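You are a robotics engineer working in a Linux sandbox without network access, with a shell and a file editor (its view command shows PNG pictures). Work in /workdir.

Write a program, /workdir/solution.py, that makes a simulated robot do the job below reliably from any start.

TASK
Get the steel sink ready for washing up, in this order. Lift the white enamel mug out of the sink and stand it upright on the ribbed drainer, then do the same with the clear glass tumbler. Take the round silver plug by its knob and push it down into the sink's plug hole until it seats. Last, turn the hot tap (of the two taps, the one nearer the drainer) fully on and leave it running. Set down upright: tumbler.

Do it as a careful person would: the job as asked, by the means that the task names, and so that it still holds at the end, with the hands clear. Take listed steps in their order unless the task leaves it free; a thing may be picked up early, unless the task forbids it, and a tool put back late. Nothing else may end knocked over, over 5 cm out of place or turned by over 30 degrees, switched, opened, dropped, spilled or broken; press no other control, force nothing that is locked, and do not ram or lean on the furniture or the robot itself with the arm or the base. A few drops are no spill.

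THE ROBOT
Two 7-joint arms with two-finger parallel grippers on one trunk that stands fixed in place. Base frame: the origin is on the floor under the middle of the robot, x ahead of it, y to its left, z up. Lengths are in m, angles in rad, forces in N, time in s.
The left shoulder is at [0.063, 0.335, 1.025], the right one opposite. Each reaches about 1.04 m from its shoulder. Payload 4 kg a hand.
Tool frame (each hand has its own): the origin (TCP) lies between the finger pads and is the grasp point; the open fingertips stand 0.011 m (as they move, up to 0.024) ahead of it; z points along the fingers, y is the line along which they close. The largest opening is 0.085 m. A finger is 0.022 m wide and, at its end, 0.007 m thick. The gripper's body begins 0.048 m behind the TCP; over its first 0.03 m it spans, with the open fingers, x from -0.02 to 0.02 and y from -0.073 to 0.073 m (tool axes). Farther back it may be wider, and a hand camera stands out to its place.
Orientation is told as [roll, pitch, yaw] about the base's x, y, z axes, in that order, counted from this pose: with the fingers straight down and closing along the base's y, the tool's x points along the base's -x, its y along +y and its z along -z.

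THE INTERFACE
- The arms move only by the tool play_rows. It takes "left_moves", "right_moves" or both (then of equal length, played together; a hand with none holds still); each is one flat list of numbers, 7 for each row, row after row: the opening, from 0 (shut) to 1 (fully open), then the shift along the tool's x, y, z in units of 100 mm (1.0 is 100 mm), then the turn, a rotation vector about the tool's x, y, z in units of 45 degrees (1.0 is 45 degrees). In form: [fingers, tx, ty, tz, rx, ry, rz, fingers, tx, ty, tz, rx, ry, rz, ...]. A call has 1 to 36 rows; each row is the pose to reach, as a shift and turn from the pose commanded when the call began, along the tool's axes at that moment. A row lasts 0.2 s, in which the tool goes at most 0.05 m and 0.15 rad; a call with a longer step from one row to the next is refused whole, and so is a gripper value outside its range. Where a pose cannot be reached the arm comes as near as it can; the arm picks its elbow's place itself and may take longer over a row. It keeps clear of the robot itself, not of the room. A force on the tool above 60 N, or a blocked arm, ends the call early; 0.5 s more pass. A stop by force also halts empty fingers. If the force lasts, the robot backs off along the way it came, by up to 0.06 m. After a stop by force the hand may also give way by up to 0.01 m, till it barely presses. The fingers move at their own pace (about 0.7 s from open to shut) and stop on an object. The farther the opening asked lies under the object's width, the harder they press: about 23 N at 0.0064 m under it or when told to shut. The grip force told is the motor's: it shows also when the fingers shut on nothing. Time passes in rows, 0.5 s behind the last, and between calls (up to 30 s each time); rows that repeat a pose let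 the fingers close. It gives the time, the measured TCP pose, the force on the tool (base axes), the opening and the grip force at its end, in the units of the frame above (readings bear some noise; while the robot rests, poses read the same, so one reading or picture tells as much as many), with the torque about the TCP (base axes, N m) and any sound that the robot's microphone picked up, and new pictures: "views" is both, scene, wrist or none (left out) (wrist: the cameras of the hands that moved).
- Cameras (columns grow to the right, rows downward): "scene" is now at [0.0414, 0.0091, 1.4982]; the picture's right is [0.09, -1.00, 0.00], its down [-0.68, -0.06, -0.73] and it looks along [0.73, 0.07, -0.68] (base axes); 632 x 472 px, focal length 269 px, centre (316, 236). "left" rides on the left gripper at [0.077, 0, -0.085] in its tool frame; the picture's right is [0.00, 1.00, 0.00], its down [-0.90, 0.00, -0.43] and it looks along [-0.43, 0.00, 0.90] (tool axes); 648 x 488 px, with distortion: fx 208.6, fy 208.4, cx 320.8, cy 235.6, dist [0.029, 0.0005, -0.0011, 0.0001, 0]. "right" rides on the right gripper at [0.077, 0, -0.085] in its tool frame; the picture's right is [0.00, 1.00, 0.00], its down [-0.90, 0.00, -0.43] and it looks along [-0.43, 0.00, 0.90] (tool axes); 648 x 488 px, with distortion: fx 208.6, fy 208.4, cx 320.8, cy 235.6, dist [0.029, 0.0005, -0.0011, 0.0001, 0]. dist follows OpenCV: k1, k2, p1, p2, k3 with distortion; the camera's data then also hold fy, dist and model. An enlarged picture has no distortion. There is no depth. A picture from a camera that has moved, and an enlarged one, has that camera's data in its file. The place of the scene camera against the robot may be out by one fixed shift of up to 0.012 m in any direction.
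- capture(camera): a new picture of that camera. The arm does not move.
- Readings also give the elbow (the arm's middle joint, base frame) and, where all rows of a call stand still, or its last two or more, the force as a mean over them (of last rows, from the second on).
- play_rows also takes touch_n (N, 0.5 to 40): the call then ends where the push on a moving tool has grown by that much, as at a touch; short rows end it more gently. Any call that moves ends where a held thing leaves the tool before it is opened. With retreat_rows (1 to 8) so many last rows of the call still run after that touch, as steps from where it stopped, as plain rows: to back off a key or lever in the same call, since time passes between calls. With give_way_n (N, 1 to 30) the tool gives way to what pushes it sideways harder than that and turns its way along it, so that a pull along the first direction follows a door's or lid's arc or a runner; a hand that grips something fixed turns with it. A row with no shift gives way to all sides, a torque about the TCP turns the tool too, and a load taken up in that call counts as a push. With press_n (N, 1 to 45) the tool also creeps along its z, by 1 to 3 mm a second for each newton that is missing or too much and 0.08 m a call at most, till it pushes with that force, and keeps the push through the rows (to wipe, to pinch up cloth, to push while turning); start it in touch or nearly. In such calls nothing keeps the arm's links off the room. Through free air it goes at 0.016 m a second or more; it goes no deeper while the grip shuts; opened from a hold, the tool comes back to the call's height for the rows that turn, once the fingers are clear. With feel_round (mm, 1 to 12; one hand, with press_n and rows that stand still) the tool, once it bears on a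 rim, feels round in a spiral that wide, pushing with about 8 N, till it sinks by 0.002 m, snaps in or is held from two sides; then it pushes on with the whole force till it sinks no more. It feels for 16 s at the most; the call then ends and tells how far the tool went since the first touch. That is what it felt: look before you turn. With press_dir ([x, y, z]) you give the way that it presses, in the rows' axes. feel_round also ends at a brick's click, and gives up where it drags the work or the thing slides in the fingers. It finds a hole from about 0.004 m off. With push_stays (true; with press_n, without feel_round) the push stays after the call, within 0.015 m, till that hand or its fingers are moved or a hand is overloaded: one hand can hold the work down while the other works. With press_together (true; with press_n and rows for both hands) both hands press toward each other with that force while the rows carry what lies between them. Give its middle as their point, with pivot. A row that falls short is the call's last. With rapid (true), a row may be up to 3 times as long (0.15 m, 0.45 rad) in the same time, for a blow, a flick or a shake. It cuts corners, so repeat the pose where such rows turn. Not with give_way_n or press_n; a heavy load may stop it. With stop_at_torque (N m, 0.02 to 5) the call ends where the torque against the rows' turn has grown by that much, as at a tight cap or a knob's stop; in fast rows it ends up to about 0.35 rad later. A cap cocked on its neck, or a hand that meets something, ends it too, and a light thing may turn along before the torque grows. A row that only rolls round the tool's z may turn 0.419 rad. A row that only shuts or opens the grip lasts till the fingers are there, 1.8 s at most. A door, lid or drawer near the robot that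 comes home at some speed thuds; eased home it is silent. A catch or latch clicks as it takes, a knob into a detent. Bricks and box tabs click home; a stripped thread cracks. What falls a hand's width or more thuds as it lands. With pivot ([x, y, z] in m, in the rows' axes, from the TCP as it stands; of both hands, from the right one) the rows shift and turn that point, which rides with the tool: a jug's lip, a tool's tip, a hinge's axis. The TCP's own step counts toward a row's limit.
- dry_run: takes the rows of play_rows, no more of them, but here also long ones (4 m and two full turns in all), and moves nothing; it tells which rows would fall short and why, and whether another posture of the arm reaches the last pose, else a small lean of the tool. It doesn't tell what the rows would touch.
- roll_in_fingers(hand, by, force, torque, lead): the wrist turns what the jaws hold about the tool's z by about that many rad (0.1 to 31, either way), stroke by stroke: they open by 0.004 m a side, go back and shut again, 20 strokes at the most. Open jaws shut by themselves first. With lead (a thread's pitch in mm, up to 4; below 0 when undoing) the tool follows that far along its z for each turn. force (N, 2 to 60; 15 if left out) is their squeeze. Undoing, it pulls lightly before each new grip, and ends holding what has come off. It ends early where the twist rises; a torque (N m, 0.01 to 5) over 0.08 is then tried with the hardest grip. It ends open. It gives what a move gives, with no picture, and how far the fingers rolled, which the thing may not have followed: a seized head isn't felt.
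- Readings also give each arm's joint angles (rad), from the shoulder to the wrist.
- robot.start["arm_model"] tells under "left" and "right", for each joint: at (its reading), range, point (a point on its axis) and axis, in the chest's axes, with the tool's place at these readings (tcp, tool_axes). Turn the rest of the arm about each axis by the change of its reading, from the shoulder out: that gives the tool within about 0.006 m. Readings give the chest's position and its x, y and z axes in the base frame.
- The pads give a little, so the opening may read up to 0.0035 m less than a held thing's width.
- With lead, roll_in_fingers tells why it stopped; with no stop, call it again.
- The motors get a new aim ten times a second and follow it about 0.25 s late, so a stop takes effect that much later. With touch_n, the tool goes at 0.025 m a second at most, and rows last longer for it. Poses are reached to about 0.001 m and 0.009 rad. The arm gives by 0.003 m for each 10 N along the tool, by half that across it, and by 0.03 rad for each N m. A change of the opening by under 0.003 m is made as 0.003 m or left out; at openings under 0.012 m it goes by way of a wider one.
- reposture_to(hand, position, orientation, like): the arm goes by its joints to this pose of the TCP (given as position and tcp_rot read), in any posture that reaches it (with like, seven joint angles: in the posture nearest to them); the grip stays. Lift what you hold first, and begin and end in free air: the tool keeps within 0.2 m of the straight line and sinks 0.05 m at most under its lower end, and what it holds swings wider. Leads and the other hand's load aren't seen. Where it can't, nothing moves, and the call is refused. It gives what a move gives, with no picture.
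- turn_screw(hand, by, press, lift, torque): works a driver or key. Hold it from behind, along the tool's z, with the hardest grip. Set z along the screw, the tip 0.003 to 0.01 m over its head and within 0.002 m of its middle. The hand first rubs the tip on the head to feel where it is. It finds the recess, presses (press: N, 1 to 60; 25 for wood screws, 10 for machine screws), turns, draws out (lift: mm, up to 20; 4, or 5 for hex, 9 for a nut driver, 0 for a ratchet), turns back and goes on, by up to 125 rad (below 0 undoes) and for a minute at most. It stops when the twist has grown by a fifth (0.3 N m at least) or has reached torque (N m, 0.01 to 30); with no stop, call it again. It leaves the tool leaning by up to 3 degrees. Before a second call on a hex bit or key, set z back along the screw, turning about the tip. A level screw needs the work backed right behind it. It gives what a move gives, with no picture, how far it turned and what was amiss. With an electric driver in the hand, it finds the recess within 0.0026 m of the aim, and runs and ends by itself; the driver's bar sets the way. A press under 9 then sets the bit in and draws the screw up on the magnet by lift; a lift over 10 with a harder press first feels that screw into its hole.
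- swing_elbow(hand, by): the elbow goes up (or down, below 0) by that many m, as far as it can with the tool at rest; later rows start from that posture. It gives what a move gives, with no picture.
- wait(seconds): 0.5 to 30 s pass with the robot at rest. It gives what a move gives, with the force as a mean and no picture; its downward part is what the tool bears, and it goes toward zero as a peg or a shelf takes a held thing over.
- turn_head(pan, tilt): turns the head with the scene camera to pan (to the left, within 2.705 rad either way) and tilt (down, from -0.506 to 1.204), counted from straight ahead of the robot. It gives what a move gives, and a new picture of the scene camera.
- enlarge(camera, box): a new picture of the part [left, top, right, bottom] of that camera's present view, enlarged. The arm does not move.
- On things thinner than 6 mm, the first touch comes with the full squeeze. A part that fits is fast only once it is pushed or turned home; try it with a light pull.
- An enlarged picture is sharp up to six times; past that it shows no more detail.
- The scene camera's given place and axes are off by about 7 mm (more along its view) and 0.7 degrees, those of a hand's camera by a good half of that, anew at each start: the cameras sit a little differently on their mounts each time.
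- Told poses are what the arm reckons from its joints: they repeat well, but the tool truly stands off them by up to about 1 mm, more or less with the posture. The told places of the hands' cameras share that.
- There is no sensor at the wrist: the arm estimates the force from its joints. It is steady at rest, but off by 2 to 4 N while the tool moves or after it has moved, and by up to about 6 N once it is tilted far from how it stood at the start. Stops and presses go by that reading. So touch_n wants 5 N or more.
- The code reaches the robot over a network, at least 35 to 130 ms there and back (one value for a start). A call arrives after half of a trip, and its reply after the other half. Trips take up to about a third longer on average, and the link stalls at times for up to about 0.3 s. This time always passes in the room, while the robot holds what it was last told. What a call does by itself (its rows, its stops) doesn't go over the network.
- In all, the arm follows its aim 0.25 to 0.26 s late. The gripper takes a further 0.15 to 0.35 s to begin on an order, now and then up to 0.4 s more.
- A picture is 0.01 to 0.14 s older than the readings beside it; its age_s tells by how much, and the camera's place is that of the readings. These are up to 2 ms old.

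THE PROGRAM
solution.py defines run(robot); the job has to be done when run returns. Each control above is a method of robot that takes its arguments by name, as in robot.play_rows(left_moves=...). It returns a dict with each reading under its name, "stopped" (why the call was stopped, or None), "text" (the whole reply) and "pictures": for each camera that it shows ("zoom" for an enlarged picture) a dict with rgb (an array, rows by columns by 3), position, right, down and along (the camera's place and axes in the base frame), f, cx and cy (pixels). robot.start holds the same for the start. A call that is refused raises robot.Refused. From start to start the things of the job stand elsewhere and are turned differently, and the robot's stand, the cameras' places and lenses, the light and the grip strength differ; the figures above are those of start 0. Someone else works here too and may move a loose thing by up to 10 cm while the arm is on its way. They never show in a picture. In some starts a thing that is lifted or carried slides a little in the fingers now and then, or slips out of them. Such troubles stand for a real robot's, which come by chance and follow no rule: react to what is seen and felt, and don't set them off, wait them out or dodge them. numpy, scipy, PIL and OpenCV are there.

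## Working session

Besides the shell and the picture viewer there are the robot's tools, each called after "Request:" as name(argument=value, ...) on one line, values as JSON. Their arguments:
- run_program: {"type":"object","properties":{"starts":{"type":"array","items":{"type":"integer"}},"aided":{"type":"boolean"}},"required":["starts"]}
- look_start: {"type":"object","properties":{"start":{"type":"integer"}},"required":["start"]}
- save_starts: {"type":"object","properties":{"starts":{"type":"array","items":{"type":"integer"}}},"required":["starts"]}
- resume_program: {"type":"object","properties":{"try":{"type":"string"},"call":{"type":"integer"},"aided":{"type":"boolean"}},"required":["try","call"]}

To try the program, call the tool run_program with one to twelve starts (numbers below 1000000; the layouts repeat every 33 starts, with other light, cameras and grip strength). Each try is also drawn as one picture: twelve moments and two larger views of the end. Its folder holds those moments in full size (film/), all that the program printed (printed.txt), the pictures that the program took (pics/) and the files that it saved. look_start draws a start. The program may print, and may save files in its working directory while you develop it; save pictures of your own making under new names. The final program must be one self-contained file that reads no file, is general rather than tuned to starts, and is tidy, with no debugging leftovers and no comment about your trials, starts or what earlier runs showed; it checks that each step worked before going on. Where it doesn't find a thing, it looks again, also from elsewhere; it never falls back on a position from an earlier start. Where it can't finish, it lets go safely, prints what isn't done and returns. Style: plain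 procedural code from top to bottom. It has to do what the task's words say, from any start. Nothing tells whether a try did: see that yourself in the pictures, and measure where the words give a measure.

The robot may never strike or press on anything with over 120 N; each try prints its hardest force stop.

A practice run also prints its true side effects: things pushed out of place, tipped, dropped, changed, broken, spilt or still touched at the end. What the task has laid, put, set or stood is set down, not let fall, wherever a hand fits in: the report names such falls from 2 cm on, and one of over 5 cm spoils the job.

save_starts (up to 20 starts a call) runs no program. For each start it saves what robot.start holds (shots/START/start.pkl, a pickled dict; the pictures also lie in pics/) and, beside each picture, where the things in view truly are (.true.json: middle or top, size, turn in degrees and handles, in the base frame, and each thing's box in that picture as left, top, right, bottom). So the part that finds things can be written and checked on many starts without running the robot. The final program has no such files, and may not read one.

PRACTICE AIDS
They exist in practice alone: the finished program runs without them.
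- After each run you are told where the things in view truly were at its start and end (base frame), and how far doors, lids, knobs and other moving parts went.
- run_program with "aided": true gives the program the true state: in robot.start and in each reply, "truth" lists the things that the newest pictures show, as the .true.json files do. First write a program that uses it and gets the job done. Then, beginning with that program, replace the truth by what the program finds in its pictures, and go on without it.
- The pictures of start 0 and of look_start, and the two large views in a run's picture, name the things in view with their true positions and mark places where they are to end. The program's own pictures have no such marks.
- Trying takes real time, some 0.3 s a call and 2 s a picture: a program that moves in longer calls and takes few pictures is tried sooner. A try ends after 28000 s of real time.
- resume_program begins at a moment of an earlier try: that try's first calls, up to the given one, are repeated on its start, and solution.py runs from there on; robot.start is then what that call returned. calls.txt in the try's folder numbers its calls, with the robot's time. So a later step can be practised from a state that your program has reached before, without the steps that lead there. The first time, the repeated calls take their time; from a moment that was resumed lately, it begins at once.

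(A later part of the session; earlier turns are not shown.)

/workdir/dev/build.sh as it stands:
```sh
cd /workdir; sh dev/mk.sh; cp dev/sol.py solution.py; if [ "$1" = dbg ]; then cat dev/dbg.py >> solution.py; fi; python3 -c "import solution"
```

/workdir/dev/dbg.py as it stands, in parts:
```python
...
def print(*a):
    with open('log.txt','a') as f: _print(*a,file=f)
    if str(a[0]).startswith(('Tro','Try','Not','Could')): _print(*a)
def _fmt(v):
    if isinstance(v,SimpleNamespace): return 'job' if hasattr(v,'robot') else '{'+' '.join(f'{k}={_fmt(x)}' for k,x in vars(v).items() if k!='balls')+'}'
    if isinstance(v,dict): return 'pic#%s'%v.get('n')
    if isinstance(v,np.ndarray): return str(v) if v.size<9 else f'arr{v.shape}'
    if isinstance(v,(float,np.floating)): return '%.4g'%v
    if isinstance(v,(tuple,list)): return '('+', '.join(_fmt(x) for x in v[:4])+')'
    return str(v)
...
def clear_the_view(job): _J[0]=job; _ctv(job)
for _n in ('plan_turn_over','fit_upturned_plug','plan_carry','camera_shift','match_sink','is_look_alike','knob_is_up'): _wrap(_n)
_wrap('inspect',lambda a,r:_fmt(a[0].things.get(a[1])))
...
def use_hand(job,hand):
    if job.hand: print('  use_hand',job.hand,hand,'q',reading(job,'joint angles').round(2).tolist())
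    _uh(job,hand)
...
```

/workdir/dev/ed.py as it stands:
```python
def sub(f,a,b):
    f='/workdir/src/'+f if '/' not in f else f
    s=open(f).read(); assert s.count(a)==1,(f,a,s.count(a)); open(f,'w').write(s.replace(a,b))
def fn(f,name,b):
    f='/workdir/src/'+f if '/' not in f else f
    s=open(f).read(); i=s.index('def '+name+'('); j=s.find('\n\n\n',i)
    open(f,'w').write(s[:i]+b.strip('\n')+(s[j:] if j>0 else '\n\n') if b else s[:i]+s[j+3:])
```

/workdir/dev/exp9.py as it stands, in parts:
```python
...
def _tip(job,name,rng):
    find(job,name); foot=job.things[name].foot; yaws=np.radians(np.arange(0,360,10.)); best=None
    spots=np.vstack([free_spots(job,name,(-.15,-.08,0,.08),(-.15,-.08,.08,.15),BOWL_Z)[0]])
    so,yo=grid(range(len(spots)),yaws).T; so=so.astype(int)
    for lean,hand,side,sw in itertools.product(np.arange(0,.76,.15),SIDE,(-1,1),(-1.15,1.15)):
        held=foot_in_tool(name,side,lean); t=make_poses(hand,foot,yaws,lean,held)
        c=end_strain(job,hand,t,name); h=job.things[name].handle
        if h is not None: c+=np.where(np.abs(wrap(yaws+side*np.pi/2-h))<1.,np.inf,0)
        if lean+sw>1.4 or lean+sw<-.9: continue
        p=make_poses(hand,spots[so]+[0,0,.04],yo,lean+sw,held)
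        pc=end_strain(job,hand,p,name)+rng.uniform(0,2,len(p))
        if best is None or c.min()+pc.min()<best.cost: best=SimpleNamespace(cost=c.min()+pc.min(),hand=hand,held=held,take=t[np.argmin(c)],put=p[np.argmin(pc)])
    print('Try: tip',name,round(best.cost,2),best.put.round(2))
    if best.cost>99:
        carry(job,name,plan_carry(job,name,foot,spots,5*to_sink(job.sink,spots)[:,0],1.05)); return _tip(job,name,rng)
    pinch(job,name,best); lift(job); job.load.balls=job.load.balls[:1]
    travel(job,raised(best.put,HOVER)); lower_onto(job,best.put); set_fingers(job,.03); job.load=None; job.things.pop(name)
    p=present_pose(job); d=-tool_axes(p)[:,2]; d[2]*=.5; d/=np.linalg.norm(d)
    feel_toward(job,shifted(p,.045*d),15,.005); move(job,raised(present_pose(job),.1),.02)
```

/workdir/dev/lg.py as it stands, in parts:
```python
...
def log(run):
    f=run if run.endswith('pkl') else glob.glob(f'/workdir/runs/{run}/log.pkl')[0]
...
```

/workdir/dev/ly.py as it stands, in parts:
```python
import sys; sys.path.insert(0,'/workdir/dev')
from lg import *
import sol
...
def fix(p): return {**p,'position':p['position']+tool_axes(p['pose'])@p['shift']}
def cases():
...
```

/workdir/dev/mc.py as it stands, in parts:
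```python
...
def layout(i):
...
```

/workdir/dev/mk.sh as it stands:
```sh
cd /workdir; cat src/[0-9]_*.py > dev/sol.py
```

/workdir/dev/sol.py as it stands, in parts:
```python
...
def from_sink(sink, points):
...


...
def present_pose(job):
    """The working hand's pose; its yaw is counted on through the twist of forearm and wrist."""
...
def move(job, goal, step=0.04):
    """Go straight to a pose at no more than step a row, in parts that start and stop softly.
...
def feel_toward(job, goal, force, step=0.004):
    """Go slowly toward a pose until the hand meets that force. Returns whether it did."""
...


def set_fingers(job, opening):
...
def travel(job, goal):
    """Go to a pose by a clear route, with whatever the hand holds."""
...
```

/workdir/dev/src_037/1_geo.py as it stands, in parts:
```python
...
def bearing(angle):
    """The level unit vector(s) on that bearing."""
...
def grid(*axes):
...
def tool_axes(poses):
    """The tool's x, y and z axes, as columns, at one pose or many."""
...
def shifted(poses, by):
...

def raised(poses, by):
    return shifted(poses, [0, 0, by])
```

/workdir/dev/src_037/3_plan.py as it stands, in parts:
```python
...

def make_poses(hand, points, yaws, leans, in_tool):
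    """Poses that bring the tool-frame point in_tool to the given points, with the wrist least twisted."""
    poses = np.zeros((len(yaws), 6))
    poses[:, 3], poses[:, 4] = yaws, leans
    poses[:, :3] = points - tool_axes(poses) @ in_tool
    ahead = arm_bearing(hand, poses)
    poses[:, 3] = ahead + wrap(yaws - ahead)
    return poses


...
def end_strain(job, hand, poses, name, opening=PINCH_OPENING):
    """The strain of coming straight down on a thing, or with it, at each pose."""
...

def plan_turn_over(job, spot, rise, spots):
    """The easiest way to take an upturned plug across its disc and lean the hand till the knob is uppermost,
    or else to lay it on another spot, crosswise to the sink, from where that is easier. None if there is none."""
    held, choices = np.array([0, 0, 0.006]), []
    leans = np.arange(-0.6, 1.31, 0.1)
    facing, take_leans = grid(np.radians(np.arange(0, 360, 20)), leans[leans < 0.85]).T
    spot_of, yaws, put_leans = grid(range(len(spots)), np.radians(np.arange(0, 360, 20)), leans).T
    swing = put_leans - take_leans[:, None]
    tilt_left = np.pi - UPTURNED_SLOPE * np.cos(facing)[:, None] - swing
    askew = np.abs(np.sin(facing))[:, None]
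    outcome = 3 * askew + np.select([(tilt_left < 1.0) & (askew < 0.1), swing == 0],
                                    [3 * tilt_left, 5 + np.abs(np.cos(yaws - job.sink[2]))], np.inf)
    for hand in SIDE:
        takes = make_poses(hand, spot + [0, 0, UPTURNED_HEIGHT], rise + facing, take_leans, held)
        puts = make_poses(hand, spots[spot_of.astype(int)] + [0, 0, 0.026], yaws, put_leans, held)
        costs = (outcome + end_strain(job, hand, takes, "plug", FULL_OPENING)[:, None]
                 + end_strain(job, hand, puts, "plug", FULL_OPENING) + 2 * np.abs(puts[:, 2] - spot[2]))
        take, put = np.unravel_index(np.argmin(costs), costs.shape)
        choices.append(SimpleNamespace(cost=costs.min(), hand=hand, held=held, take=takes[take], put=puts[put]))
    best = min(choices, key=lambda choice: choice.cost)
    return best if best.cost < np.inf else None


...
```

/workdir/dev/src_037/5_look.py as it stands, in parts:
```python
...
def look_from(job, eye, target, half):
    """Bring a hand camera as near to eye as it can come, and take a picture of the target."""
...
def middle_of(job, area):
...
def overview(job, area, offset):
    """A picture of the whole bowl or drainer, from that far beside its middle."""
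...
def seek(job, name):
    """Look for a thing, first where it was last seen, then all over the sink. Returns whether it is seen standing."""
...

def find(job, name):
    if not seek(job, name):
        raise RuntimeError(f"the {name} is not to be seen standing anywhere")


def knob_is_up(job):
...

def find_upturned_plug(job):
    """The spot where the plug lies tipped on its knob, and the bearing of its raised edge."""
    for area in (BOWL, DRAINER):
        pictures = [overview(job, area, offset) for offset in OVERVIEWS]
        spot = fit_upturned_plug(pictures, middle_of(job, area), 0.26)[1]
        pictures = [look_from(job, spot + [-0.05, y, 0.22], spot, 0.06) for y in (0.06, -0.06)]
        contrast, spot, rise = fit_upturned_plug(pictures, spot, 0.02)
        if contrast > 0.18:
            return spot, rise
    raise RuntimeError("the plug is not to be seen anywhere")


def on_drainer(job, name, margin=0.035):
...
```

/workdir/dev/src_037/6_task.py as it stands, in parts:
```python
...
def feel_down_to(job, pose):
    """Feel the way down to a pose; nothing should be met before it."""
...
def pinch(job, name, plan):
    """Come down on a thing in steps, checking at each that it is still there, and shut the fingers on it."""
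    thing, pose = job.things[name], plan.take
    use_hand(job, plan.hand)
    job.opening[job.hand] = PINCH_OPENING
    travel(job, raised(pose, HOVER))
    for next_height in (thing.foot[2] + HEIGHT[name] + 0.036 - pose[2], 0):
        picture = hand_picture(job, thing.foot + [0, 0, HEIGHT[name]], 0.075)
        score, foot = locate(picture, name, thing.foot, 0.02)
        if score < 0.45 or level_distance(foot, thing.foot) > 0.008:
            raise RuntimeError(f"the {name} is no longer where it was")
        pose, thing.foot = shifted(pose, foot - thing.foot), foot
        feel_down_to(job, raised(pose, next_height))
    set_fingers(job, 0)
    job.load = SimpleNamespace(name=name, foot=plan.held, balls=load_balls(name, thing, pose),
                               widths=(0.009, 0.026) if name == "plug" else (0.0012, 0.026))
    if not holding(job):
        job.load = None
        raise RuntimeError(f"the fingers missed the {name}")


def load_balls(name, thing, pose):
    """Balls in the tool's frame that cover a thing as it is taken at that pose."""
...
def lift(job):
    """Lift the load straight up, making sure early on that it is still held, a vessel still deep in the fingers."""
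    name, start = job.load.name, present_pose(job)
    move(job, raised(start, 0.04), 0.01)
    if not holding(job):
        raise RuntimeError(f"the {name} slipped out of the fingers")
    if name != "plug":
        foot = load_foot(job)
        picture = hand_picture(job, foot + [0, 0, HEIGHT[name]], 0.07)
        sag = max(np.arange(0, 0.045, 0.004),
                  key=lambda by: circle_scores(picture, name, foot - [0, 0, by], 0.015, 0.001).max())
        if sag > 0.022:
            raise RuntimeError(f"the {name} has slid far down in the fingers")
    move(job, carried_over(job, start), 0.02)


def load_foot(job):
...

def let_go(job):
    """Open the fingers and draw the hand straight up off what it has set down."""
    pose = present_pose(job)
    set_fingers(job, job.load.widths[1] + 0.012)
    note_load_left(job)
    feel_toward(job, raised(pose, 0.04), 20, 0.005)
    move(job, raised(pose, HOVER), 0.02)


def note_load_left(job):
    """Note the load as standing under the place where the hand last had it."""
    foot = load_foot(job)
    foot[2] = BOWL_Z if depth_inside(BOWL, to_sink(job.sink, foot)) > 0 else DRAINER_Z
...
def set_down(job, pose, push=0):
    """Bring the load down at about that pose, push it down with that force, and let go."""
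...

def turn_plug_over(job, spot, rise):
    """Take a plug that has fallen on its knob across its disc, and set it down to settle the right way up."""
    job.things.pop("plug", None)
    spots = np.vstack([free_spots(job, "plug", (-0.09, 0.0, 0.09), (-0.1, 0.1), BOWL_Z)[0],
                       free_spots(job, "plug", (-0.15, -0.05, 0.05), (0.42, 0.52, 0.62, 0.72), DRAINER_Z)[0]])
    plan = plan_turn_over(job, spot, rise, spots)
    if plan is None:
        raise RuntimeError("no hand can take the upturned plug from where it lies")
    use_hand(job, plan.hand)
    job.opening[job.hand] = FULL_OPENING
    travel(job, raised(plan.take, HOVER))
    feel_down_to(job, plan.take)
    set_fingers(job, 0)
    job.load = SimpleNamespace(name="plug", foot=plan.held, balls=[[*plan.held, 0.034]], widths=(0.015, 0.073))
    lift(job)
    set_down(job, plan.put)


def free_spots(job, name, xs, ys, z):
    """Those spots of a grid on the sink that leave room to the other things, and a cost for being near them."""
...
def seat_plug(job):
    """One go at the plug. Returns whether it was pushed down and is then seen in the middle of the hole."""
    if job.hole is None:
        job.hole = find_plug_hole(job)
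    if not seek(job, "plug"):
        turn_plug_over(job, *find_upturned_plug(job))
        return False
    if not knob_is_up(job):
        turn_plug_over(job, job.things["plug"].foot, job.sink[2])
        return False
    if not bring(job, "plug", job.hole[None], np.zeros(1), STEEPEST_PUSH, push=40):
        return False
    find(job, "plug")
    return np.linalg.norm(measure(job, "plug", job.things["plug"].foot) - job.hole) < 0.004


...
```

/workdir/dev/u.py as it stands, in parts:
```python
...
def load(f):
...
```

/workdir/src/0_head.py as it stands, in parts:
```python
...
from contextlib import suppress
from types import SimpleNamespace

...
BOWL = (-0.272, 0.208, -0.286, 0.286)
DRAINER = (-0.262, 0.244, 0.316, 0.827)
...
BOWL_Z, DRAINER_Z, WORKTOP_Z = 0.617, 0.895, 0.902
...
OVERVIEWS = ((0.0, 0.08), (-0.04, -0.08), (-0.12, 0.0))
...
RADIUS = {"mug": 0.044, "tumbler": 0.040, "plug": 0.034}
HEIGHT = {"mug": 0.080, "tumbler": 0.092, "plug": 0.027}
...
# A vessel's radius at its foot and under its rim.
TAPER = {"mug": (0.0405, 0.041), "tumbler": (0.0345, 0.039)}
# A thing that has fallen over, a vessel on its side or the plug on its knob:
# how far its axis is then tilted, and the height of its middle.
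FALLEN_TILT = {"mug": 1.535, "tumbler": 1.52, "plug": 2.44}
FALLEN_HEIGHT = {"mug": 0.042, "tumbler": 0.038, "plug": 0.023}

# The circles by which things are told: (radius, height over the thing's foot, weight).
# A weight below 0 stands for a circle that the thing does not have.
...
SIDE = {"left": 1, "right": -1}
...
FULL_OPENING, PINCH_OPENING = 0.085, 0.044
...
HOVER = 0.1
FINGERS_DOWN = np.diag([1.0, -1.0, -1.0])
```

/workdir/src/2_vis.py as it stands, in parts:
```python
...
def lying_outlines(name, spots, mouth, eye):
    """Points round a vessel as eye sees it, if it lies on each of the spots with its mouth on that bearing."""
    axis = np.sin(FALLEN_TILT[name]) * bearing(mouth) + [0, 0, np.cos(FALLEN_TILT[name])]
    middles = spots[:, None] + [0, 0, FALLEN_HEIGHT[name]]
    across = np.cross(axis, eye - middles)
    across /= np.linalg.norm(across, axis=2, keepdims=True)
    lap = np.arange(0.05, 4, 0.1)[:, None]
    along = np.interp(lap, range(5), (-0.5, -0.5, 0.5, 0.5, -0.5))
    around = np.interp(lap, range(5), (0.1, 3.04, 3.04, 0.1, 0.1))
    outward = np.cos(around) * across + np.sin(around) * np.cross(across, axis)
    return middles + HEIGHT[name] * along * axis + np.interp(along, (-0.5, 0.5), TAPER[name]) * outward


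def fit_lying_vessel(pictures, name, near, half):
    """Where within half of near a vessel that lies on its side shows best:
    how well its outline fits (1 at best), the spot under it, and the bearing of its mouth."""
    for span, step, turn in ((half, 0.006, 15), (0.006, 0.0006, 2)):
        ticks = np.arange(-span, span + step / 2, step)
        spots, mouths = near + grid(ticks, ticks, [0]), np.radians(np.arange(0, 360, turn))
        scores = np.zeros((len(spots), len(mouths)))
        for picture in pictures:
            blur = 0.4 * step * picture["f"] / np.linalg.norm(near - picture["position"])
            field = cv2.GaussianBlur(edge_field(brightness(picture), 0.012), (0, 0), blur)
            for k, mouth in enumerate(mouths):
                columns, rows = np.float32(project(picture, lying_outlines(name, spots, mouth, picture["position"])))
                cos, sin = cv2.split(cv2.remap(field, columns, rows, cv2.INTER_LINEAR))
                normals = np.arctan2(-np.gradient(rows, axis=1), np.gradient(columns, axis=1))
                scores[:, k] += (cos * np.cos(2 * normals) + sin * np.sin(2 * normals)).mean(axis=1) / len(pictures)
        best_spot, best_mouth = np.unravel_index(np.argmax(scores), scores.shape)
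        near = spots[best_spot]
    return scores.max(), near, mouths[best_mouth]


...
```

View /workdir/view/a.png

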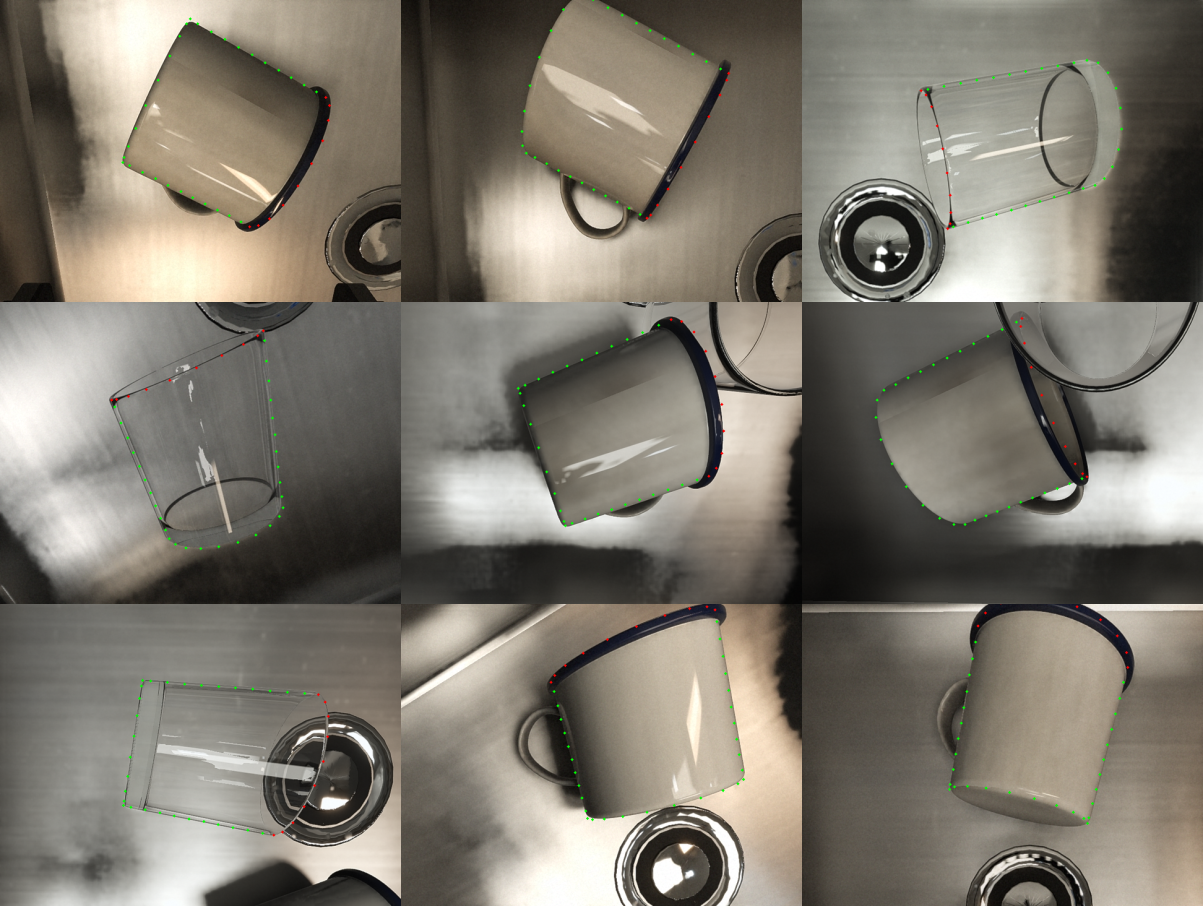

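```bash
cd /workdir && cat > /tmp/e.py <<'EOF'
import sys; sys.path.insert(0,'/workdir/dev')
from ed import *
sub('1_geo.py','''def raised(poses, by):
    return shifted(poses, [0, 0, by])
''','''def raised(poses, by):
    return shifted(poses, [0, 0, by])


def drawn_back(poses, by):
    return np.concatenate([poses[..., :3] - by * tool_axes(poses)[..., 2], poses[..., 3:]], axis=-1)


def fallen_axis(name, tipped):
    """The direction from foot to top of a thing that has fallen over toward that bearing."""
    return np.sin(FALLEN_TILT[name]) * bearing(tipped) + [0, 0, np.cos(FALLEN_TILT[name])]
''')
sub('2_vis.py','''    axis = np.sin(FALLEN_TILT[name]) * bearing(mouth) + [0, 0, np.cos(FALLEN_TILT[name])]
    middles = spots[:, None] + [0, 0, FALLEN_HEIGHT[name]]
''','''    axis, middles = fallen_axis(name, mouth), spots[:, None] + [0, 0, FALLEN_HEIGHT[name]]
''')
sub('2_vis.py','''def fit_lying_vessel(pictures, name, near, half):
    """Where within half of near a vessel that lies on its side shows best:''','''def fit_lying_vessel(name, others, pictures, near, half):
    """Where within half of near, and clear of the other things, a vessel that lies on its side shows best:''')
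sub('2_vis.py','''        best_spot, best_mouth =''','''        for other in others:
            scores[np.linalg.norm(spots - other.foot, axis=1) < 0.06] = 0
        best_spot, best_mouth =''')
sub('0_head.py','from types import','from functools import partial\nfrom types import')
sub('0_head.py','''FINGERS_DOWN =''','''# How far the open fingers slide along themselves to get round a whole thing past its rim, and off it again.
PAST_RIM = {"mug": 0.035, "tumbler": 0.035, "plug": 0.0}
FINGERS_DOWN =''')
sub('0_head.py','''# how far its axis is then tilted, and the height of its middle.
''','''# how far its axis is then tilted, the height of its middle, and from what tilt it would settle upright.
''')
sub('0_head.py','''"plug": 0.023}
''','''"plug": 0.023}
SETTLING_TILT = {"mug": 0.35, "tumbler": 0.3, "plug": 1.0}
''')
fn('5_look.py','find_upturned_plug','''
def find_fallen(job, name):
    """The spot where a thing lies that has fallen over, and the bearing toward which it has tipped."""
    fit = fit_upturned_plug if name == "plug" else partial(fit_lying_vessel, name, job.things.values())
    for area in (BOWL, DRAINER):
        pictures = [overview(job, area, offset) for offset in OVERVIEWS]
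        spot = fit(pictures, middle_of(job, area), 0.26)[1]
        middle = spot + [0, 0, FALLEN_HEIGHT[name]]
        pictures = [look_from(job, middle + [-0.05, y, 0.2], middle, 0.047 + HEIGHT[name] / 2) for y in (0.06, -0.06)]
        score, spot, tipped = fit(pictures, spot, 0.02)
        if score > (0.18 if name == "plug" else 0.53):
            return spot, tipped
    raise RuntimeError(f"the {name} is not to be seen anywhere")
''')
fn('3_plan.py','plan_turn_over','''
def plan_turn_over(job, name, spot, tipped, spots):
    """The easiest way to take a fallen thing across its middle and lean the hand till it would settle upright,
    or else to lay it on another spot, crosswise to the sink, from where that is easier. None if there is none."""
    held, axis, leans = np.array([0, 0, 0.006]), fallen_axis(name, tipped), np.arange(-0.9, 1.31, 0.1)
    takes = grid([0], [0], [0], tipped + np.radians(range(0, 360, 5)), leans[leans < 0.85], np.arange(-0.4, 0.41, 0.2))
    in_tool = axis @ tool_axes(takes)
    fits = takes[:, 5] == 0 if name == "plug" else (np.abs(in_tool[:, 1:]) < [0.04, 0.5]).all(axis=1)
    takes, in_tool = takes[fits], in_tool[fits]
    # The grip lies toward the end over which the hand leans, which keeps that end off the palm.
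    grips = spot + [0, 0, FALLEN_HEIGHT[name]] - 0.7 * PAST_RIM[name] * in_tool[:, 2:] * axis
    spot_of, yaws, put_leans = grid(range(len(spots)), np.radians(range(0, 360, 20)), leans).T
    tilt_left = np.arccos(np.clip(in_tool[:, :1] * np.sin(put_leans) - in_tool[:, 2:] * np.cos(put_leans), -1, 1))
    askew = np.abs(in_tool[:, 1:2])
    outcome = 3 * (askew + np.abs(takes[:, 5:])) + np.select(
        [(tilt_left < SETTLING_TILT[name]) & (askew < 0.05), np.abs(tilt_left - FALLEN_TILT[name]) < 0.05],
        [3 * tilt_left, 5 + np.abs(np.cos(yaws - job.sink[2]))], np.inf)

    def open_strain(hand, poses):
        return np.max([end_strain(job, hand, drawn_back(poses, by), name, FULL_OPENING) for by in {0, PAST_RIM[name]}],
                      axis=0)

    choices = []
    for hand in SIDE:
        takes = make_poses(hand, grips, takes[:, 3], takes[:, 4], held, takes[:, 5])
        puts = make_poses(hand, spots[spot_of.astype(int)] + [0, 0, FALLEN_HEIGHT[name] + 0.003], yaws, put_leans, held)
        costs = outcome + open_strain(hand, takes)[:, None] + open_strain(hand, puts) + 2 * np.abs(puts[:, 2] - spot[2])
        take, put = np.unravel_index(np.argmin(costs), costs.shape)
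        choices.append(SimpleNamespace(cost=costs.min(), hand=hand, held=held, take=takes[take], put=puts[put]))
    best = min(choices, key=lambda choice: choice.cost)
    return best if best.cost < np.inf else None
''')
sub('3_plan.py','np.arange(-0.4, 0.41, 0.2)','np.arange(-2, 3) / 5')
sub('3_plan.py','def make_poses(hand, points, yaws, leans, in_tool):','def make_poses(hand, points, yaws, leans, in_tool, rolls=0):')
sub('3_plan.py','poses[:, 3], poses[:, 4] = yaws, leans','poses[:, 3], poses[:, 4], poses[:, 5] = yaws, leans, rolls')
fn('6_task.py','turn_plug_over','''
def turn_over(job, name, spot, tipped):
    """Take a thing that has fallen over across its middle, and set it down to settle the right way up."""
    job.things.pop(name, None)
    spots = np.vstack([free_spots(job, name, (-0.09, 0.0, 0.09), (-0.1, 0.1), BOWL_Z)[0],
                       free_spots(job, name, (-0.15, -0.05, 0.05), (0.42, 0.52, 0.62, 0.72), DRAINER_Z)[0]])
    plan = plan_turn_over(job, name, spot, tipped, spots)
    if plan is None:
        raise RuntimeError(f"no hand can take the fallen {name} from where it lies")
    job.things[name] = SimpleNamespace(foot=spot, handle=None)
    use_hand(job, plan.hand)
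    job.opening[job.hand] = FULL_OPENING
    travel(job, raised(drawn_back(plan.take, PAST_RIM[name]), HOVER))
    for way_left in (PAST_RIM[name], 0):
        feel_down_to(job, drawn_back(plan.take, way_left))
    set_fingers(job, 0)
    job.load = SimpleNamespace(name=name, foot=plan.held, way_out=PAST_RIM[name], widths=(0.015, 0.084),
                               balls=[[*plan.held, RADIUS[name] + PAST_RIM[name]]])
    lift(job)
    set_down(job, plan.put)
''')
sub('6_task.py','''balls=load_balls(name, thing, pose),
''','''balls=load_balls(name, thing, pose), way_out=0,
''')
sub('6_task.py','''that it is still held, a vessel still deep in the fingers."""''','''that it is still held, a pinched wall still deeply."""''')
sub('6_task.py','''    if name != "plug":
        foot = load_foot(job)''','''    if name != "plug" and not job.load.way_out:
        foot = load_foot(job)''')
fn('6_task.py','let_go','''
def let_go(job):
    """Open the fingers, draw them out from under a rim if need be, and go straight up off what was set down."""
    way_out = job.load.way_out
    pose = drawn_back(present_pose(job), way_out)
    set_fingers(job, min(job.load.widths[1] + 0.012, FULL_OPENING))
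    note_load_left(job)
    if way_out:
        feel_toward(job, pose, 20, 0.005)
    feel_toward(job, raised(pose, 0.04), 20, 0.005)
    move(job, raised(pose, HOVER), 0.02)
''')
sub('6_task.py','''    find(job, name)
    if not on_drainer(job, name):''','''    if not seek(job, name):
        turn_over(job, name, *find_fallen(job, name))
        return False
    if not on_drainer(job, name):''')
sub('6_task.py','turn_plug_over(job, *find_upturned_plug(job))','turn_over(job, "plug", *find_fallen(job, "plug"))')
sub('6_task.py','turn_plug_over(job, job.things','turn_over(job, "plug", job.things')
sub('/workdir/dev/dbg.py',"('plan_turn_over',","('plan_turn_over','fit_lying_vessel',")
sub('/workdir/dev/dbg.py',"    return str(v)\ndef _wrap","    return str(v)[:20]\ndef _wrap")
EOF
python3 /tmp/e.py; sh dev/mk.sh; cat > dev/ly3.py <<'EOF'
from ly import *
C=[c for c in cases()]
L=[c for c in C if c.t['tilt']>45]
for c in L:
    o=[SimpleNamespace(foot=np.array([*k.t['centre'][:2],BOWL_Z])) for k in C if k.s==c.s and k.name=='mug' and c.name!='mug']
    s,spot,m=fit_lying_vessel(c.name,o,c.over,middle_of(SimpleNamespace(sink=c.sink),BOWL),.26); c.spot=spot
    print(c.s,c.name,'%.2f'%s,(1e3*(spot-c.t['centre'])[:2]).round(),round(np.degrees(m)))
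for name,opts in (('mug',[(.0405,.041),(.039,.041),(.038,.041),(.038,.040),(.039,.040),(.037,.041),(.038,.042),(.041,.038)]),('tumbler',[(.0345,.039),(.0335,.039),(.0345,.038),(.0335,.038),(.039,.0345)])):
    for t in opts:
        TAPER[name]=t; R=[fit_lying_vessel(name,[],c.close[:2],c.spot,.006) for c in L if c.name==name]
        print(name,t,[(round(r[0],2),round(np.degrees(r[2]))) for r in R])
EOF
cd dev; python3 ly3.py | sed 's/np.float64//g'
```

```text
0 mug 0.79 [12. 11.] 332
14 tumbler 0.59 [0. 5.] 104
26 tumbler 0.67 [-0.  1.] 84
29 mug 0.76 [14.  6.] 292
29 tumbler 0.69 [ 1. -1.] 262
12 mug 0.79 [  9. -12.] 32
12 tumbler 0.55 [-10.  -1.] 170
mug (0.0405, 0.041) [((0.72), 332), ((0.7), 292), ((0.68), 32)]
mug (0.039, 0.041) [((0.68), 332), ((0.66), 292), ((0.63), 32)]
mug (0.038, 0.041) [((0.62), 330), ((0.62), 290), ((0.58), 30)]
mug (0.038, 0.04) [((0.6), 332), ((0.57), 290), ((0.57), 34)]
mug (0.039, 0.04) [((0.63), 332), ((0.6), 290), ((0.59), 32)]
mug (0.037, 0.041) [((0.6), 330), ((0.6), 290), ((0.57), 30)]
mug (0.038, 0.042) [((0.68), 332), ((0.68), 292), ((0.61), 32)]
mug (0.041, 0.038) [((0.58), 330), ((0.59), 112), ((0.61), 30)]
tumbler (0.0345, 0.039) [((0.8), 104), ((0.79), 84), ((0.75), 262), ((0.59), 172)]
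tumbler (0.0335, 0.039) [((0.78), 104), ((0.76), 84), ((0.76), 262), ((0.58), 172)]
tumbler (0.0345, 0.038) [((0.78), 104), ((0.77), 82), ((0.81), 262), ((0.59), 172)]
tumbler (0.0335, 0.038) [((0.76), 104), ((0.76), 82), ((0.81), 262), ((0.57), 168)]
tumbler (0.039, 0.0345) [((0.59), 282), ((0.63), 262), ((0.64), 84), ((0.59), 350)]
```

```bash
cd /workdir && cat > /tmp/e.py <<'EOF'
import sys; sys.path.insert(0,'/workdir/dev')
from ed import *
sub('2_vis.py','((half, 0.006, 15), (0.006, 0.0006, 2))','((half, 0.006, 15), (0.012, 0.0008, 2))')
EOF
python3 /tmp/e.py; sh dev/mk.sh; cat > dev/ly3.py <<'EOF'
from ly import *
import inspect as I
src=I.getsource(sol.fit_lying_vessel).replace('return scores.max(), near, mouths[best_mouth]','return scores.max(), near, mouths[best_mouth], scores[:, np.cos(mouths-mouths[best_mouth])<0].max()')
exec(src,sol.__dict__); fit=sol.fit_lying_vessel
L=[c for c in cases() if c.t['tilt']>45]
for c in L: c.spot=fit(c.name,[],c.close[:2],np.array([*c.t['centre'][:2],BOWL_Z]),.02)[1]
P=log('037_start240'); L.append(SimpleNamespace(name='mug',close=[fix(P[94]),fix(P[98])],spot=np.array([.797,-.206,BOWL_Z])))
for name,opts in (('mug',[(.0405,.041),(.040,.042),(.0395,.0425),(.039,.043),(.0405,.0425),(.041,.042)]),('tumbler',[(.0345,.0385)])):
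    for t in opts:
        TAPER[name]=t; R=[fit(name,[],c.close[:2],c.spot+[.007,.005,0],.02) for c in L if c.name==name]
        print(name,t,['%.2f/%.2f %d'%(r[0],r[3],np.degrees(r[2])) for r in R])
EOF
cd dev; python3 ly3.py
```

```text
mug (0.0405, 0.041) ['0.72/0.60 332', '0.69/0.56 292', '0.67/0.58 32', '0.79/0.69 272']
mug (0.04, 0.042) ['0.73/0.55 332', '0.71/0.54 292', '0.71/0.54 32', '0.74/0.65 272']
mug (0.0395, 0.0425) ['0.73/0.50 332', '0.72/0.50 292', '0.68/0.51 32', '0.73/0.62 270']
mug (0.039, 0.043) ['0.73/0.49 332', '0.71/0.47 292', '0.65/0.51 32', '0.71/0.61 270']
mug (0.0405, 0.0425) ['0.73/0.53 332', '0.65/0.53 292', '0.66/0.53 32', '0.68/0.65 272']
mug (0.041, 0.042) ['0.71/0.55 332', '0.62/0.52 292', '0.65/0.54 32', '0.69/0.65 272']
tumbler (0.0345, 0.0385) ['0.79/0.41 104', '0.77/0.50 84', '0.78/0.46 262', '0.73/0.43 172']
```

```bash
cd /workdir && python3 - <<'EOF'
import sys; sys.path.insert(0,'dev')
from ed import *
sub('0_head.py','TAPER = {"mug": (0.0405, 0.041), "tumbler": (0.0345, 0.039)}','TAPER = {"mug": (0.0395, 0.0423), "tumbler": (0.0345, 0.0385)}')
EOF
sh dev/mk.sh; cat dev/src_037/*.py > dev/old.py; cat > dev/ly4.py <<'EOF'
from mc import *
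import old,time
name=sys.argv[1]
rng=np.random.default_rng(1); res=[]; t0=time.time()
for k in range(40):
    job=layout(int(rng.integers(33))); job.things.pop(name)
    if name!='mug': job.things.pop('mug'); job.things.pop('tumbler',None)
    loc=np.array([rng.uniform(-.2,.13),rng.uniform(-.21,.21),BOWL_Z]); spot=from_sink(job.sink,loc); tip=rng.uniform(0,6.28)
    if any(np.linalg.norm(spot-t.foot)<.09 for t in job.things.values()): continue
    spots=np.vstack([free_spots(job,name,(-.09,0,.09),(-.1,.1),BOWL_Z)[0],free_spots(job,name,(-.15,-.05,.05),(.42,.52,.62,.72),DRAINER_Z)[0]])
    s=''
    if name=='plug':
        o=old.plan_turn_over(job,spot,tip,spots); s='old%.1f '%(o.cost if o else -1)
    for _ in range(3):
        p=plan_turn_over(job,name,spot,tip,spots)
        if p is None: s+='NONE%s%d'%(loc[:2].round(2),np.degrees(tip)); break
        ax=tool_axes(p.put)@(fallen_axis(name,tip)@tool_axes(p.take)); s+='%.1f%s '%(p.cost,'D' if p.put[2]>.8 else '')
        if ax[2]>.5: break
        tip=np.arctan2(ax[1],ax[0]); spot=np.array([*p.put[:2],BOWL_Z if p.put[2]<.8 else DRAINER_Z])
    res.append(s.strip())
print(name,'%.0fs'%(time.time()-t0),' | '.join(res))
EOF
cd dev; python3 ly4.py plug & python3 ly4.py mug; python3 ly4.py tumbler; wait
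```

```text
mug 10s 6.5 2.9 | 0.4 | 5.4 0.4 | 1.6 | 1.0 | 2.1 | 5.8 0.8 | 1.3 | 6.5 0.6 | 0.7 | 1.9D | 1.3 | 2.2 | 2.9D | 1.2 | 2.0 | 2.3D | 1.7D | 4.0D | 0.5 | 1.2 | 1.2 | 1.7 | 0.4 | 1.8 | 0.4 | 1.2 | 1.0 | 0.3 | 2.9D | 0.6 | 1.2D | 0.7 | 1.4 | 1.8
tumbler 12s 5.7 0.6 | 0.3 | 5.4 0.4 | 0.3 | 0.4 | 0.7 | 2.2 | 0.9 | 5.6 0.6 | 1.4 | 5.4 0.4 | 0.3 | 1.9D | 1.4 | 1.9 | 2.9 | 1.0 | 3.4 | 1.9 | 2.2 | 1.2 | 5.4 0.4 | 0.4 | 0.8 | 1.1 | 0.3 | 0.3 | 1.6 | 0.4 | 1.0 | 1.1 | 0.3 | 2.4 | 0.4 | 0.4 | 0.4 | 0.5 | 0.7 | 1.4 | 1.8
plug 26s old5.3 5.3 3.6 | old2.8 2.8 | old5.4 5.4 3.8 | old3.4 3.4 | old3.1 3.1 | old3.7 3.7 | old6.0 6.0 2.8 | old5.7 5.7 3.6 | old5.3 5.3 3.6 | old5.3 3.4 | old5.3 5.3 2.8 | old2.8 2.8 | old4.8 4.7D | old5.3 5.3 3.6 | old5.4 5.4 3.6 | old5.3 5.3 3.6 | old3.0 2.9 | old5.4 5.4 2.8 | old6.4 6.0 3.7 | old5.3 5.3 2.8 | old3.9 3.9 | old5.4 5.4 2.8 | old2.9 2.8 | old3.7 3.7 | old4.0 4.0 | old3.4 3.4 | old2.8 2.8 | old5.4 5.4 2.8 | old2.8 2.8 | old6.5 6.1 3.6 | old5.3 5.3 3.8 | old3.1 3.1 | old5.3 5.3 3.6 | old2.8 2.8 | old2.8 2.8 | old3.2 3.2 | old3.4 3.4 | old3.7 3.7 | old5.3 3.3 | old5.3 3.3
```

```bash
cd /workdir && cat > dev/exp9b.py <<'EOF'
_sd=stand_on_drainer; _S9=set()
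def stand_on_drainer(job,name):
    if name not in _S9:
        _tip(job,name,np.random.default_rng(int(1e4*job.robot.start['left_position'][0])+len(name))); _S9.add(name)
    return _sd(job,name)
_to=turn_over
def turn_over(job,name,*a):
    print('Try: turn over',name,a[0].round(3),round(np.degrees(a[1]))); _to(job,name,*a)
def seat_plug(job): return True
keep_on_drainer=open_hot_tap=seat_plug
EOF
sed -i 's/(-1.15,1.15)/(-1.25,1.25)/' dev/exp9.py; sh dev/build.sh dbg; cat dev/exp9.py dev/exp9b.py >> solution.py
```

```text
(no output)
```

Request:
run_program(starts=[0,14,29], aided=true)

```text
start 0: the program ran to its end; ended at 369 s after 187 calls; force stops 0; side effects: none; picture: runs/039_start0/film.png
truly, at the start (base frame, m): enamel mug middle [0.789, -0.281, 0.657], turned -101.0 degrees; catering sink drainer top [0.725, 0.345, 0.895], turned -90.0 degrees; tumbler middle [0.586, -0.375, 0.663], turned -20.0 degrees; plug middle [0.668, 0.269, 0.908], turned -82.0 degrees; catering sink plug hole top [0.73, -0.228, 0.617], turned -90.0 degrees; hot tap head middle [0.99, -0.138, 1.073], turned to 0.0 degrees (shut 0.0, open 85.0)
truly, at the end (base frame, m): enamel mug middle [0.635, 0.462, 0.935], turned 175.0 degrees; catering sink drainer top [0.725, 0.345, 0.895], turned -90.0 degrees; tumbler middle [0.809, 0.387, 0.941], turned -165.0 degrees; plug middle [0.668, 0.269, 0.908], turned -82.0 degrees; catering sink plug hole top [0.73, -0.228, 0.617], turned -90.0 degrees; hot tap head middle [0.99, -0.138, 1.073], turned to 0.0 degrees (shut 0.0, open 85.0)
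truly, parts that move: hot tap head turns from 0 (shut) to 85 (open) degrees: 0 at the start, 0 to 0 on the way, 0 at the end; cold tap head turns from 0 (shut) to 85 (open) degrees: 0 at the start, 0 to 0 on the way, 0 at the end
Try: tip mug 0.14 [ 0.64 -0.12  0.67 -1.4  -0.65  0.  ]
Trouble: the mug has slid far down in the fingers.
Try: tip tumbler 0.18 [ 0.62 -0.24  0.68  1.57 -0.5   0.  ]

start 14: the program ran to its end; ended at 662 s after 340 calls; force stops 5, the hardest at 91 N; side effects: dirty glass tipped; dirty glass was dropped, not set down; dirty glass was not pressed home; picture: runs/039_start14/film.png
truly, at the start (base frame, m): enamel mug middle [0.6, -0.251, 0.657], turned -106.0 degrees; catering sink drainer top [0.725, 0.296, 0.895], turned -90.0 degrees; tumbler middle [0.88, -0.48, 0.663], turned -65.0 degrees; plug middle [0.556, 0.066, 0.908], turned 15.0 degrees; catering sink plug hole top [0.73, -0.277, 0.617], turned -90.0 degrees; hot tap head middle [0.99, -0.187, 1.073], turned to 0.0 degrees (shut 0.0, open 85.0)
truly, at the end (base frame, m): enamel mug middle [0.78, 0.167, 0.935], turned 20.0 degrees; catering sink drainer top [0.725, 0.296, 0.895], turned -90.0 degrees; tumbler middle [0.526, -0.461, 0.655], turned -20.0 degrees; plug middle [0.556, 0.066, 0.908], turned 15.0 degrees; catering sink plug hole top [0.73, -0.277, 0.617], turned -90.0 degrees; hot tap head middle [0.99, -0.187, 1.073], turned to 0.0 degrees (shut 0.0, open 85.0)
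truly, parts that move: hot tap head turns from 0 (shut) to 85 (open) degrees: 0 at the start, 0 to 0 on the way, 0 at the end; cold tap head turns from 0 (shut) to 85 (open) degrees: 0 at the start, 0 to 0 on the way, 0 at the end
Try: tip mug 0.2 [ 0.61 -0.2   0.68 -1.75 -0.5   0.  ]
Trouble: the mug has slid far down in the fingers.
Try: tip mug 0.19 [ 0.69 -0.25  0.67 -1.57 -0.65  0.  ]
Try: turn over mug [ 0.629 -0.236  0.617] 248
Trouble: the mug has slid far down in the fingers.
Try: tip tumbler 0.18 [ 0.66 -0.21  0.68 -1.92 -0.5   0.  ]
Try: turn over tumbler [ 0.643 -0.196  0.617] 254
Trouble: the arm cannot follow the way to its pose.
Trouble: stopped in row 10 (right hand): the arm was blocked; the commanded pose is now the measured one.
Trouble: stopped in row 6 (right hand): the arm was blocked; the commanded pose is now the measured one.
Trouble: stopped in row 6 (right hand): the force on the tool passed its limit at 60 N (the readings are from after the stop); the commanded pose is now the measured one.
Trouble: stopped in row 6 (right hand): the arm was blocked (hand on something outside); the commanded pose is now the measured one.
Trouble: stopped in row 5 (right hand): the force on the tool passed its limit at 60 N (the readings are from after the stop); the commanded pose is now the measured one.
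Trouble: stopped in row 5 (right hand): the force on the tool passed its limit at 60 N (the readings are from after the stop); the commanded pose is now the measured one.
Trouble: stopped in row 6 (right hand): the arm was blocked (hand on something outside); the commanded pose is now the measured one.
Trouble: stopped in row 6 (right hand): the arm was blocked (hand on something outside); the commanded pose is now the measured one.
Trouble: stopped in row 5 (right hand): the force on the tool passed its limit at 60 N (the readings are from after the stop); the commanded pose is now the measured one.
Trouble: stopped in row 6 (right hand): the force on the tool passed its limit at 91 N (the readings are from after the stop); the commanded pose is now the measured one.
Not done: stand the tumbler on the drainer; seat the plug; see that mug and tumbler still stand on the drainer; turn the hot tap fully on

start 29: the program ran to its end; ended at 459 s after 239 calls; force stops 0; side effects: none; picture: runs/039_start29/film.png
truly, at the start (base frame, m): enamel mug middle [0.522, -0.13, 0.657], turned 76.0 degrees; catering sink drainer top [0.725, 0.345, 0.895], turned -90.0 degrees; tumbler middle [0.678, -0.261, 0.663], turned 23.0 degrees; plug middle [0.681, 0.181, 0.908], turned 139.0 degrees; catering sink plug hole top [0.73, -0.228, 0.617], turned -90.0 degrees; hot tap head middle [0.99, -0.138, 1.073], turned to 0.0 degrees (shut 0.0, open 85.0)
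truly, at the end (base frame, m): enamel mug middle [0.564, 0.349, 0.935], turned 94.0 degrees; catering sink drainer top [0.725, 0.345, 0.895], turned -90.0 degrees; tumbler middle [0.838, 0.376, 0.941], turned 55.0 degrees; plug middle [0.681, 0.181, 0.908], turned 139.0 degrees; catering sink plug hole top [0.73, -0.228, 0.617], turned -90.0 degrees; hot tap head middle [0.99, -0.138, 1.073], turned to 0.0 degrees (shut 0.0, open 85.0)
truly, parts that move: hot tap head turns from 0 (shut) to 85 (open) degrees: 0 at the start, 0 to 0 on the way, 0 at the end; cold tap head turns from 0 (shut) to 85 (open) degrees: 0 at the start, 0 to 0 on the way, 0 at the end
Try: tip mug 0.46 [ 0.81 -0.23  0.68  2.27 -0.5   0.  ]
Try: tip tumbler 0.15 [ 0.6  -0.22  0.68 -0.87 -0.65  0.  ]
Try: turn over tumbler [ 0.641 -0.24   0.617] 302
```

```bash
cd /workdir && sh dev/build.sh; awk '/Try: turn over mug/{f=1} f&&n++<17' runs/039_start14/log.txt | cut -c1-230; echo; awk '/Try: turn over tumbler/{f=1} f&&n++<36' runs/039_start14/log.txt | grep -v '^Trouble: stopped' | cut -c1-220
```

```text
Try: turn over mug [ 0.629 -0.236  0.617] 248
  261 plan_turn_over mug [ 0.6287 -0.2361  0.617 ] 4.328 arr(16, 3) -> {cost=0.3798 hand=right held=[0.    0.    0.006] take=[ 0.624  -0.2478  0.6649 -1.9548 -0.4     0.    ] put=[ 0.8198 -0.1831  0.6647  1.0472  1.1     0.    ]} 
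  use_hand right right q [0.33, 0.79, 0.3, 1.67, -0.32, 0.73, -0.39]
  273 feel_toward [ 0.6188 -0.2605  0.6971 -1.9548 -0.4     0.    ] 7 0.005 -> False at [ 0.6194 -0.2611  0.6966 -1.9516 -0.398   0.004 ] F [-1.8  1.   1.9] w 0.0851 el 1.2458 q [-1.1  0.7 -1. ]
  275 feel_toward [ 0.624  -0.2478  0.6649 -1.9548 -0.4     0.    ] 7 0.005 -> False at [ 0.6234 -0.2477  0.6651 -1.9516 -0.398   0.004 ] F [ 0.5 -0.1  3. ] w 0.0851 el 1.2221 q [-1.1  0.7 -1. ]
  277 set_fingers 0 -> None at [ 0.6239 -0.2471  0.665  -1.9526 -0.403  -0.002 ] F [ 0.4 -0.7  2.4] w 0.0817 el 1.221 q [-1.1  0.7 -1. ]
    carry 152 279 [0.6232, -0.2472, 0.7052] 0.0817 32.3
    carry 153 280 [0.6242, -0.2472, 0.7649] 0.0817 32.6
    carry 154 282 [0.6413, -0.2414, 0.7646] 0.0809 28.5
    carry 155 284 [0.6598, -0.2351, 0.7648] 0.0809 28.6
    carry 156 286 [0.6771, -0.2291, 0.7646] 0.0809 28.9
    carry 157 288 [0.695, -0.2238, 0.7648] 0.0809 28.8
    carry 158 290 [0.7131, -0.2185, 0.7647] 0.0809 28.8
    carry 159 292 [0.7304, -0.2123, 0.7646] 0.0809 28.8
    carry 160 294 [0.7484, -0.2059, 0.765] 0.0809 28.8
    carry 161 296 [0.7659, -0.2002, 0.7648] 0.0802 27.5
    carry 162 298 [0.7845, -0.1951, 0.7645] 0.0802 27.2

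Try: turn over tumbler [ 0.643 -0.196  0.617] 254
  548 plan_turn_over tumbler [ 0.6431 -0.1961  0.617 ] 4.433 arr(13, 3) -> {cost=0.3577 hand=right held=[0.    0.    0.006] take=[ 0.6395 -0.2086  0.6611 -1.85   -0.4     0.    ] put=[ 0.8198 -0.1831  0.6607  1.0472  1.1
  use_hand right right q [0.08, 0.78, -0.11, 1.78, 0.22, 0.45, -0.34]
  560 feel_toward [ 0.6358 -0.2217  0.6933 -1.85   -0.4     0.    ] 7 0.005 -> False at [ 0.6361 -0.2207  0.6931 -1.8516 -0.403  -0.005 ] F [-1.5  0.7  2.3] w 0.0851 el 1.2361 q [-0.7  0.6 -1.3]
  562 feel_toward [ 0.6395 -0.2086  0.6611 -1.85   -0.4     0.    ] 7 0.005 -> False at [ 0.6391 -0.209   0.6604 -1.8466 -0.398   0.007 ] F [-1.5  1.   2.8] w 0.0851 el 1.2111 q [-0.7  0.6 -1.2]
  564 set_fingers 0 -> None at [ 0.6391 -0.2092  0.6606 -1.8466 -0.4     0.007 ] F [-1.7  1.   3. ] w 0.076 el 1.212 q [-0.7  0.6 -1.2]
    carry 297 566 [0.6398, -0.2093, 0.7015] 0.076 32.4
    carry 298 567 [0.6388, -0.2092, 0.7603] 0.076 32.9
    carry 299 569 [0.6552, -0.2074, 0.7606] 0.076 32.2
    carry 300 571 [0.6717, -0.2049, 0.7594] 0.076 32.2
    carry 301 573 [0.6883, -0.2018, 0.7596] 0.076 32.3
    carry 302 575 [0.7051, -0.1996, 0.7603] 0.076 32.4
    carry 303 577 [0.7208, -0.1973, 0.7604] 0.076 32.4
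    carry 304 579 [0.7374, -0.1954, 0.7607] 0.076 32.0
    carry 305 581 [0.7538, -0.1924, 0.7605] 0.076 32.5
    carry 306 583 [0.771, -0.1909, 0.7604] 0.076 32.7
    carry 307 586 [0.7866, -0.187, 0.7601] 0.076 32.3
    carry 308 588 [0.8034, -0.1857, 0.7601] 0.076 32.5
  swing 309 5.1 right by 0.151 got 0.074 tcp moved 0.0014 [ 0.8034 -0.1857  0.7601  0.7806  0.962   0.002 ] el 1.12 [-0.7  0.1  1.9] load
Trouble: the arm cannot follow the way to its pose.
  ! call 310 ['the right forearm leant on something, up to 42 N', 'stopped in row 10 (right hand): the arm was blocked; the commanded pose is now the measured one']
    carry 310 595 [0.6868, -0.3202, 0.7395] 0.0745 27.6
  ! call 311 ['the right forearm leant on something, up to 8 N']
    carry 311 599 [0.6874, -0.3205, 0.7995] 0.0741 27.0
  599 feel_toward [ 0.6868 -0.3202  0.7995  0.7886  0.958   0.002 ] 20 0.005 -> False at [ 0.6874 -0.3205  0.7995  0.7876  0.956   0.002 ] F [-1.  -1.  -3.9] w 0.0741 el 1.1659 q [-0.6  0.2  1.9]
  ! call 312 ['the right forearm leant on something, up to 58 N', 'stopped in row 6 (right hand): the arm was blocked; the commanded pose is now the measured one']
    carry 312 601 [0.6551, -0.359, 0.7749] 0.0741 27.2
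  ! call 313 ['the right forearm leant on something, up to 6 N']
    carry 313 604 [0.6556, -0.3579, 0.8347] 0.0741 27.4
  604 feel_toward [ 0.6551 -0.359   0.8349  0.8096  0.976  -0.012 ] 20 0.005 -> False at [ 0.6556 -0.3579  0.8347  0.8116  0.976  -0.01  ] F [-0.1 -0.6 -2.9] w 0.0741 el 1.1949 q [-0.5  0.3  1.9]
  ! call 314 ['the right forearm leant on something, up to 30 N', 'stopped in row 6 (right hand): the force on the tool passed its limit at 60 N (the readings are from after the stop); the commanded pose is now the measu
    carry 314 606 [0.6279, -0.391, 0.7783] 0.0741 27.1
    carry 315 609 [0.6281, -0.3908, 0.8387] 0.0741 26.4
```

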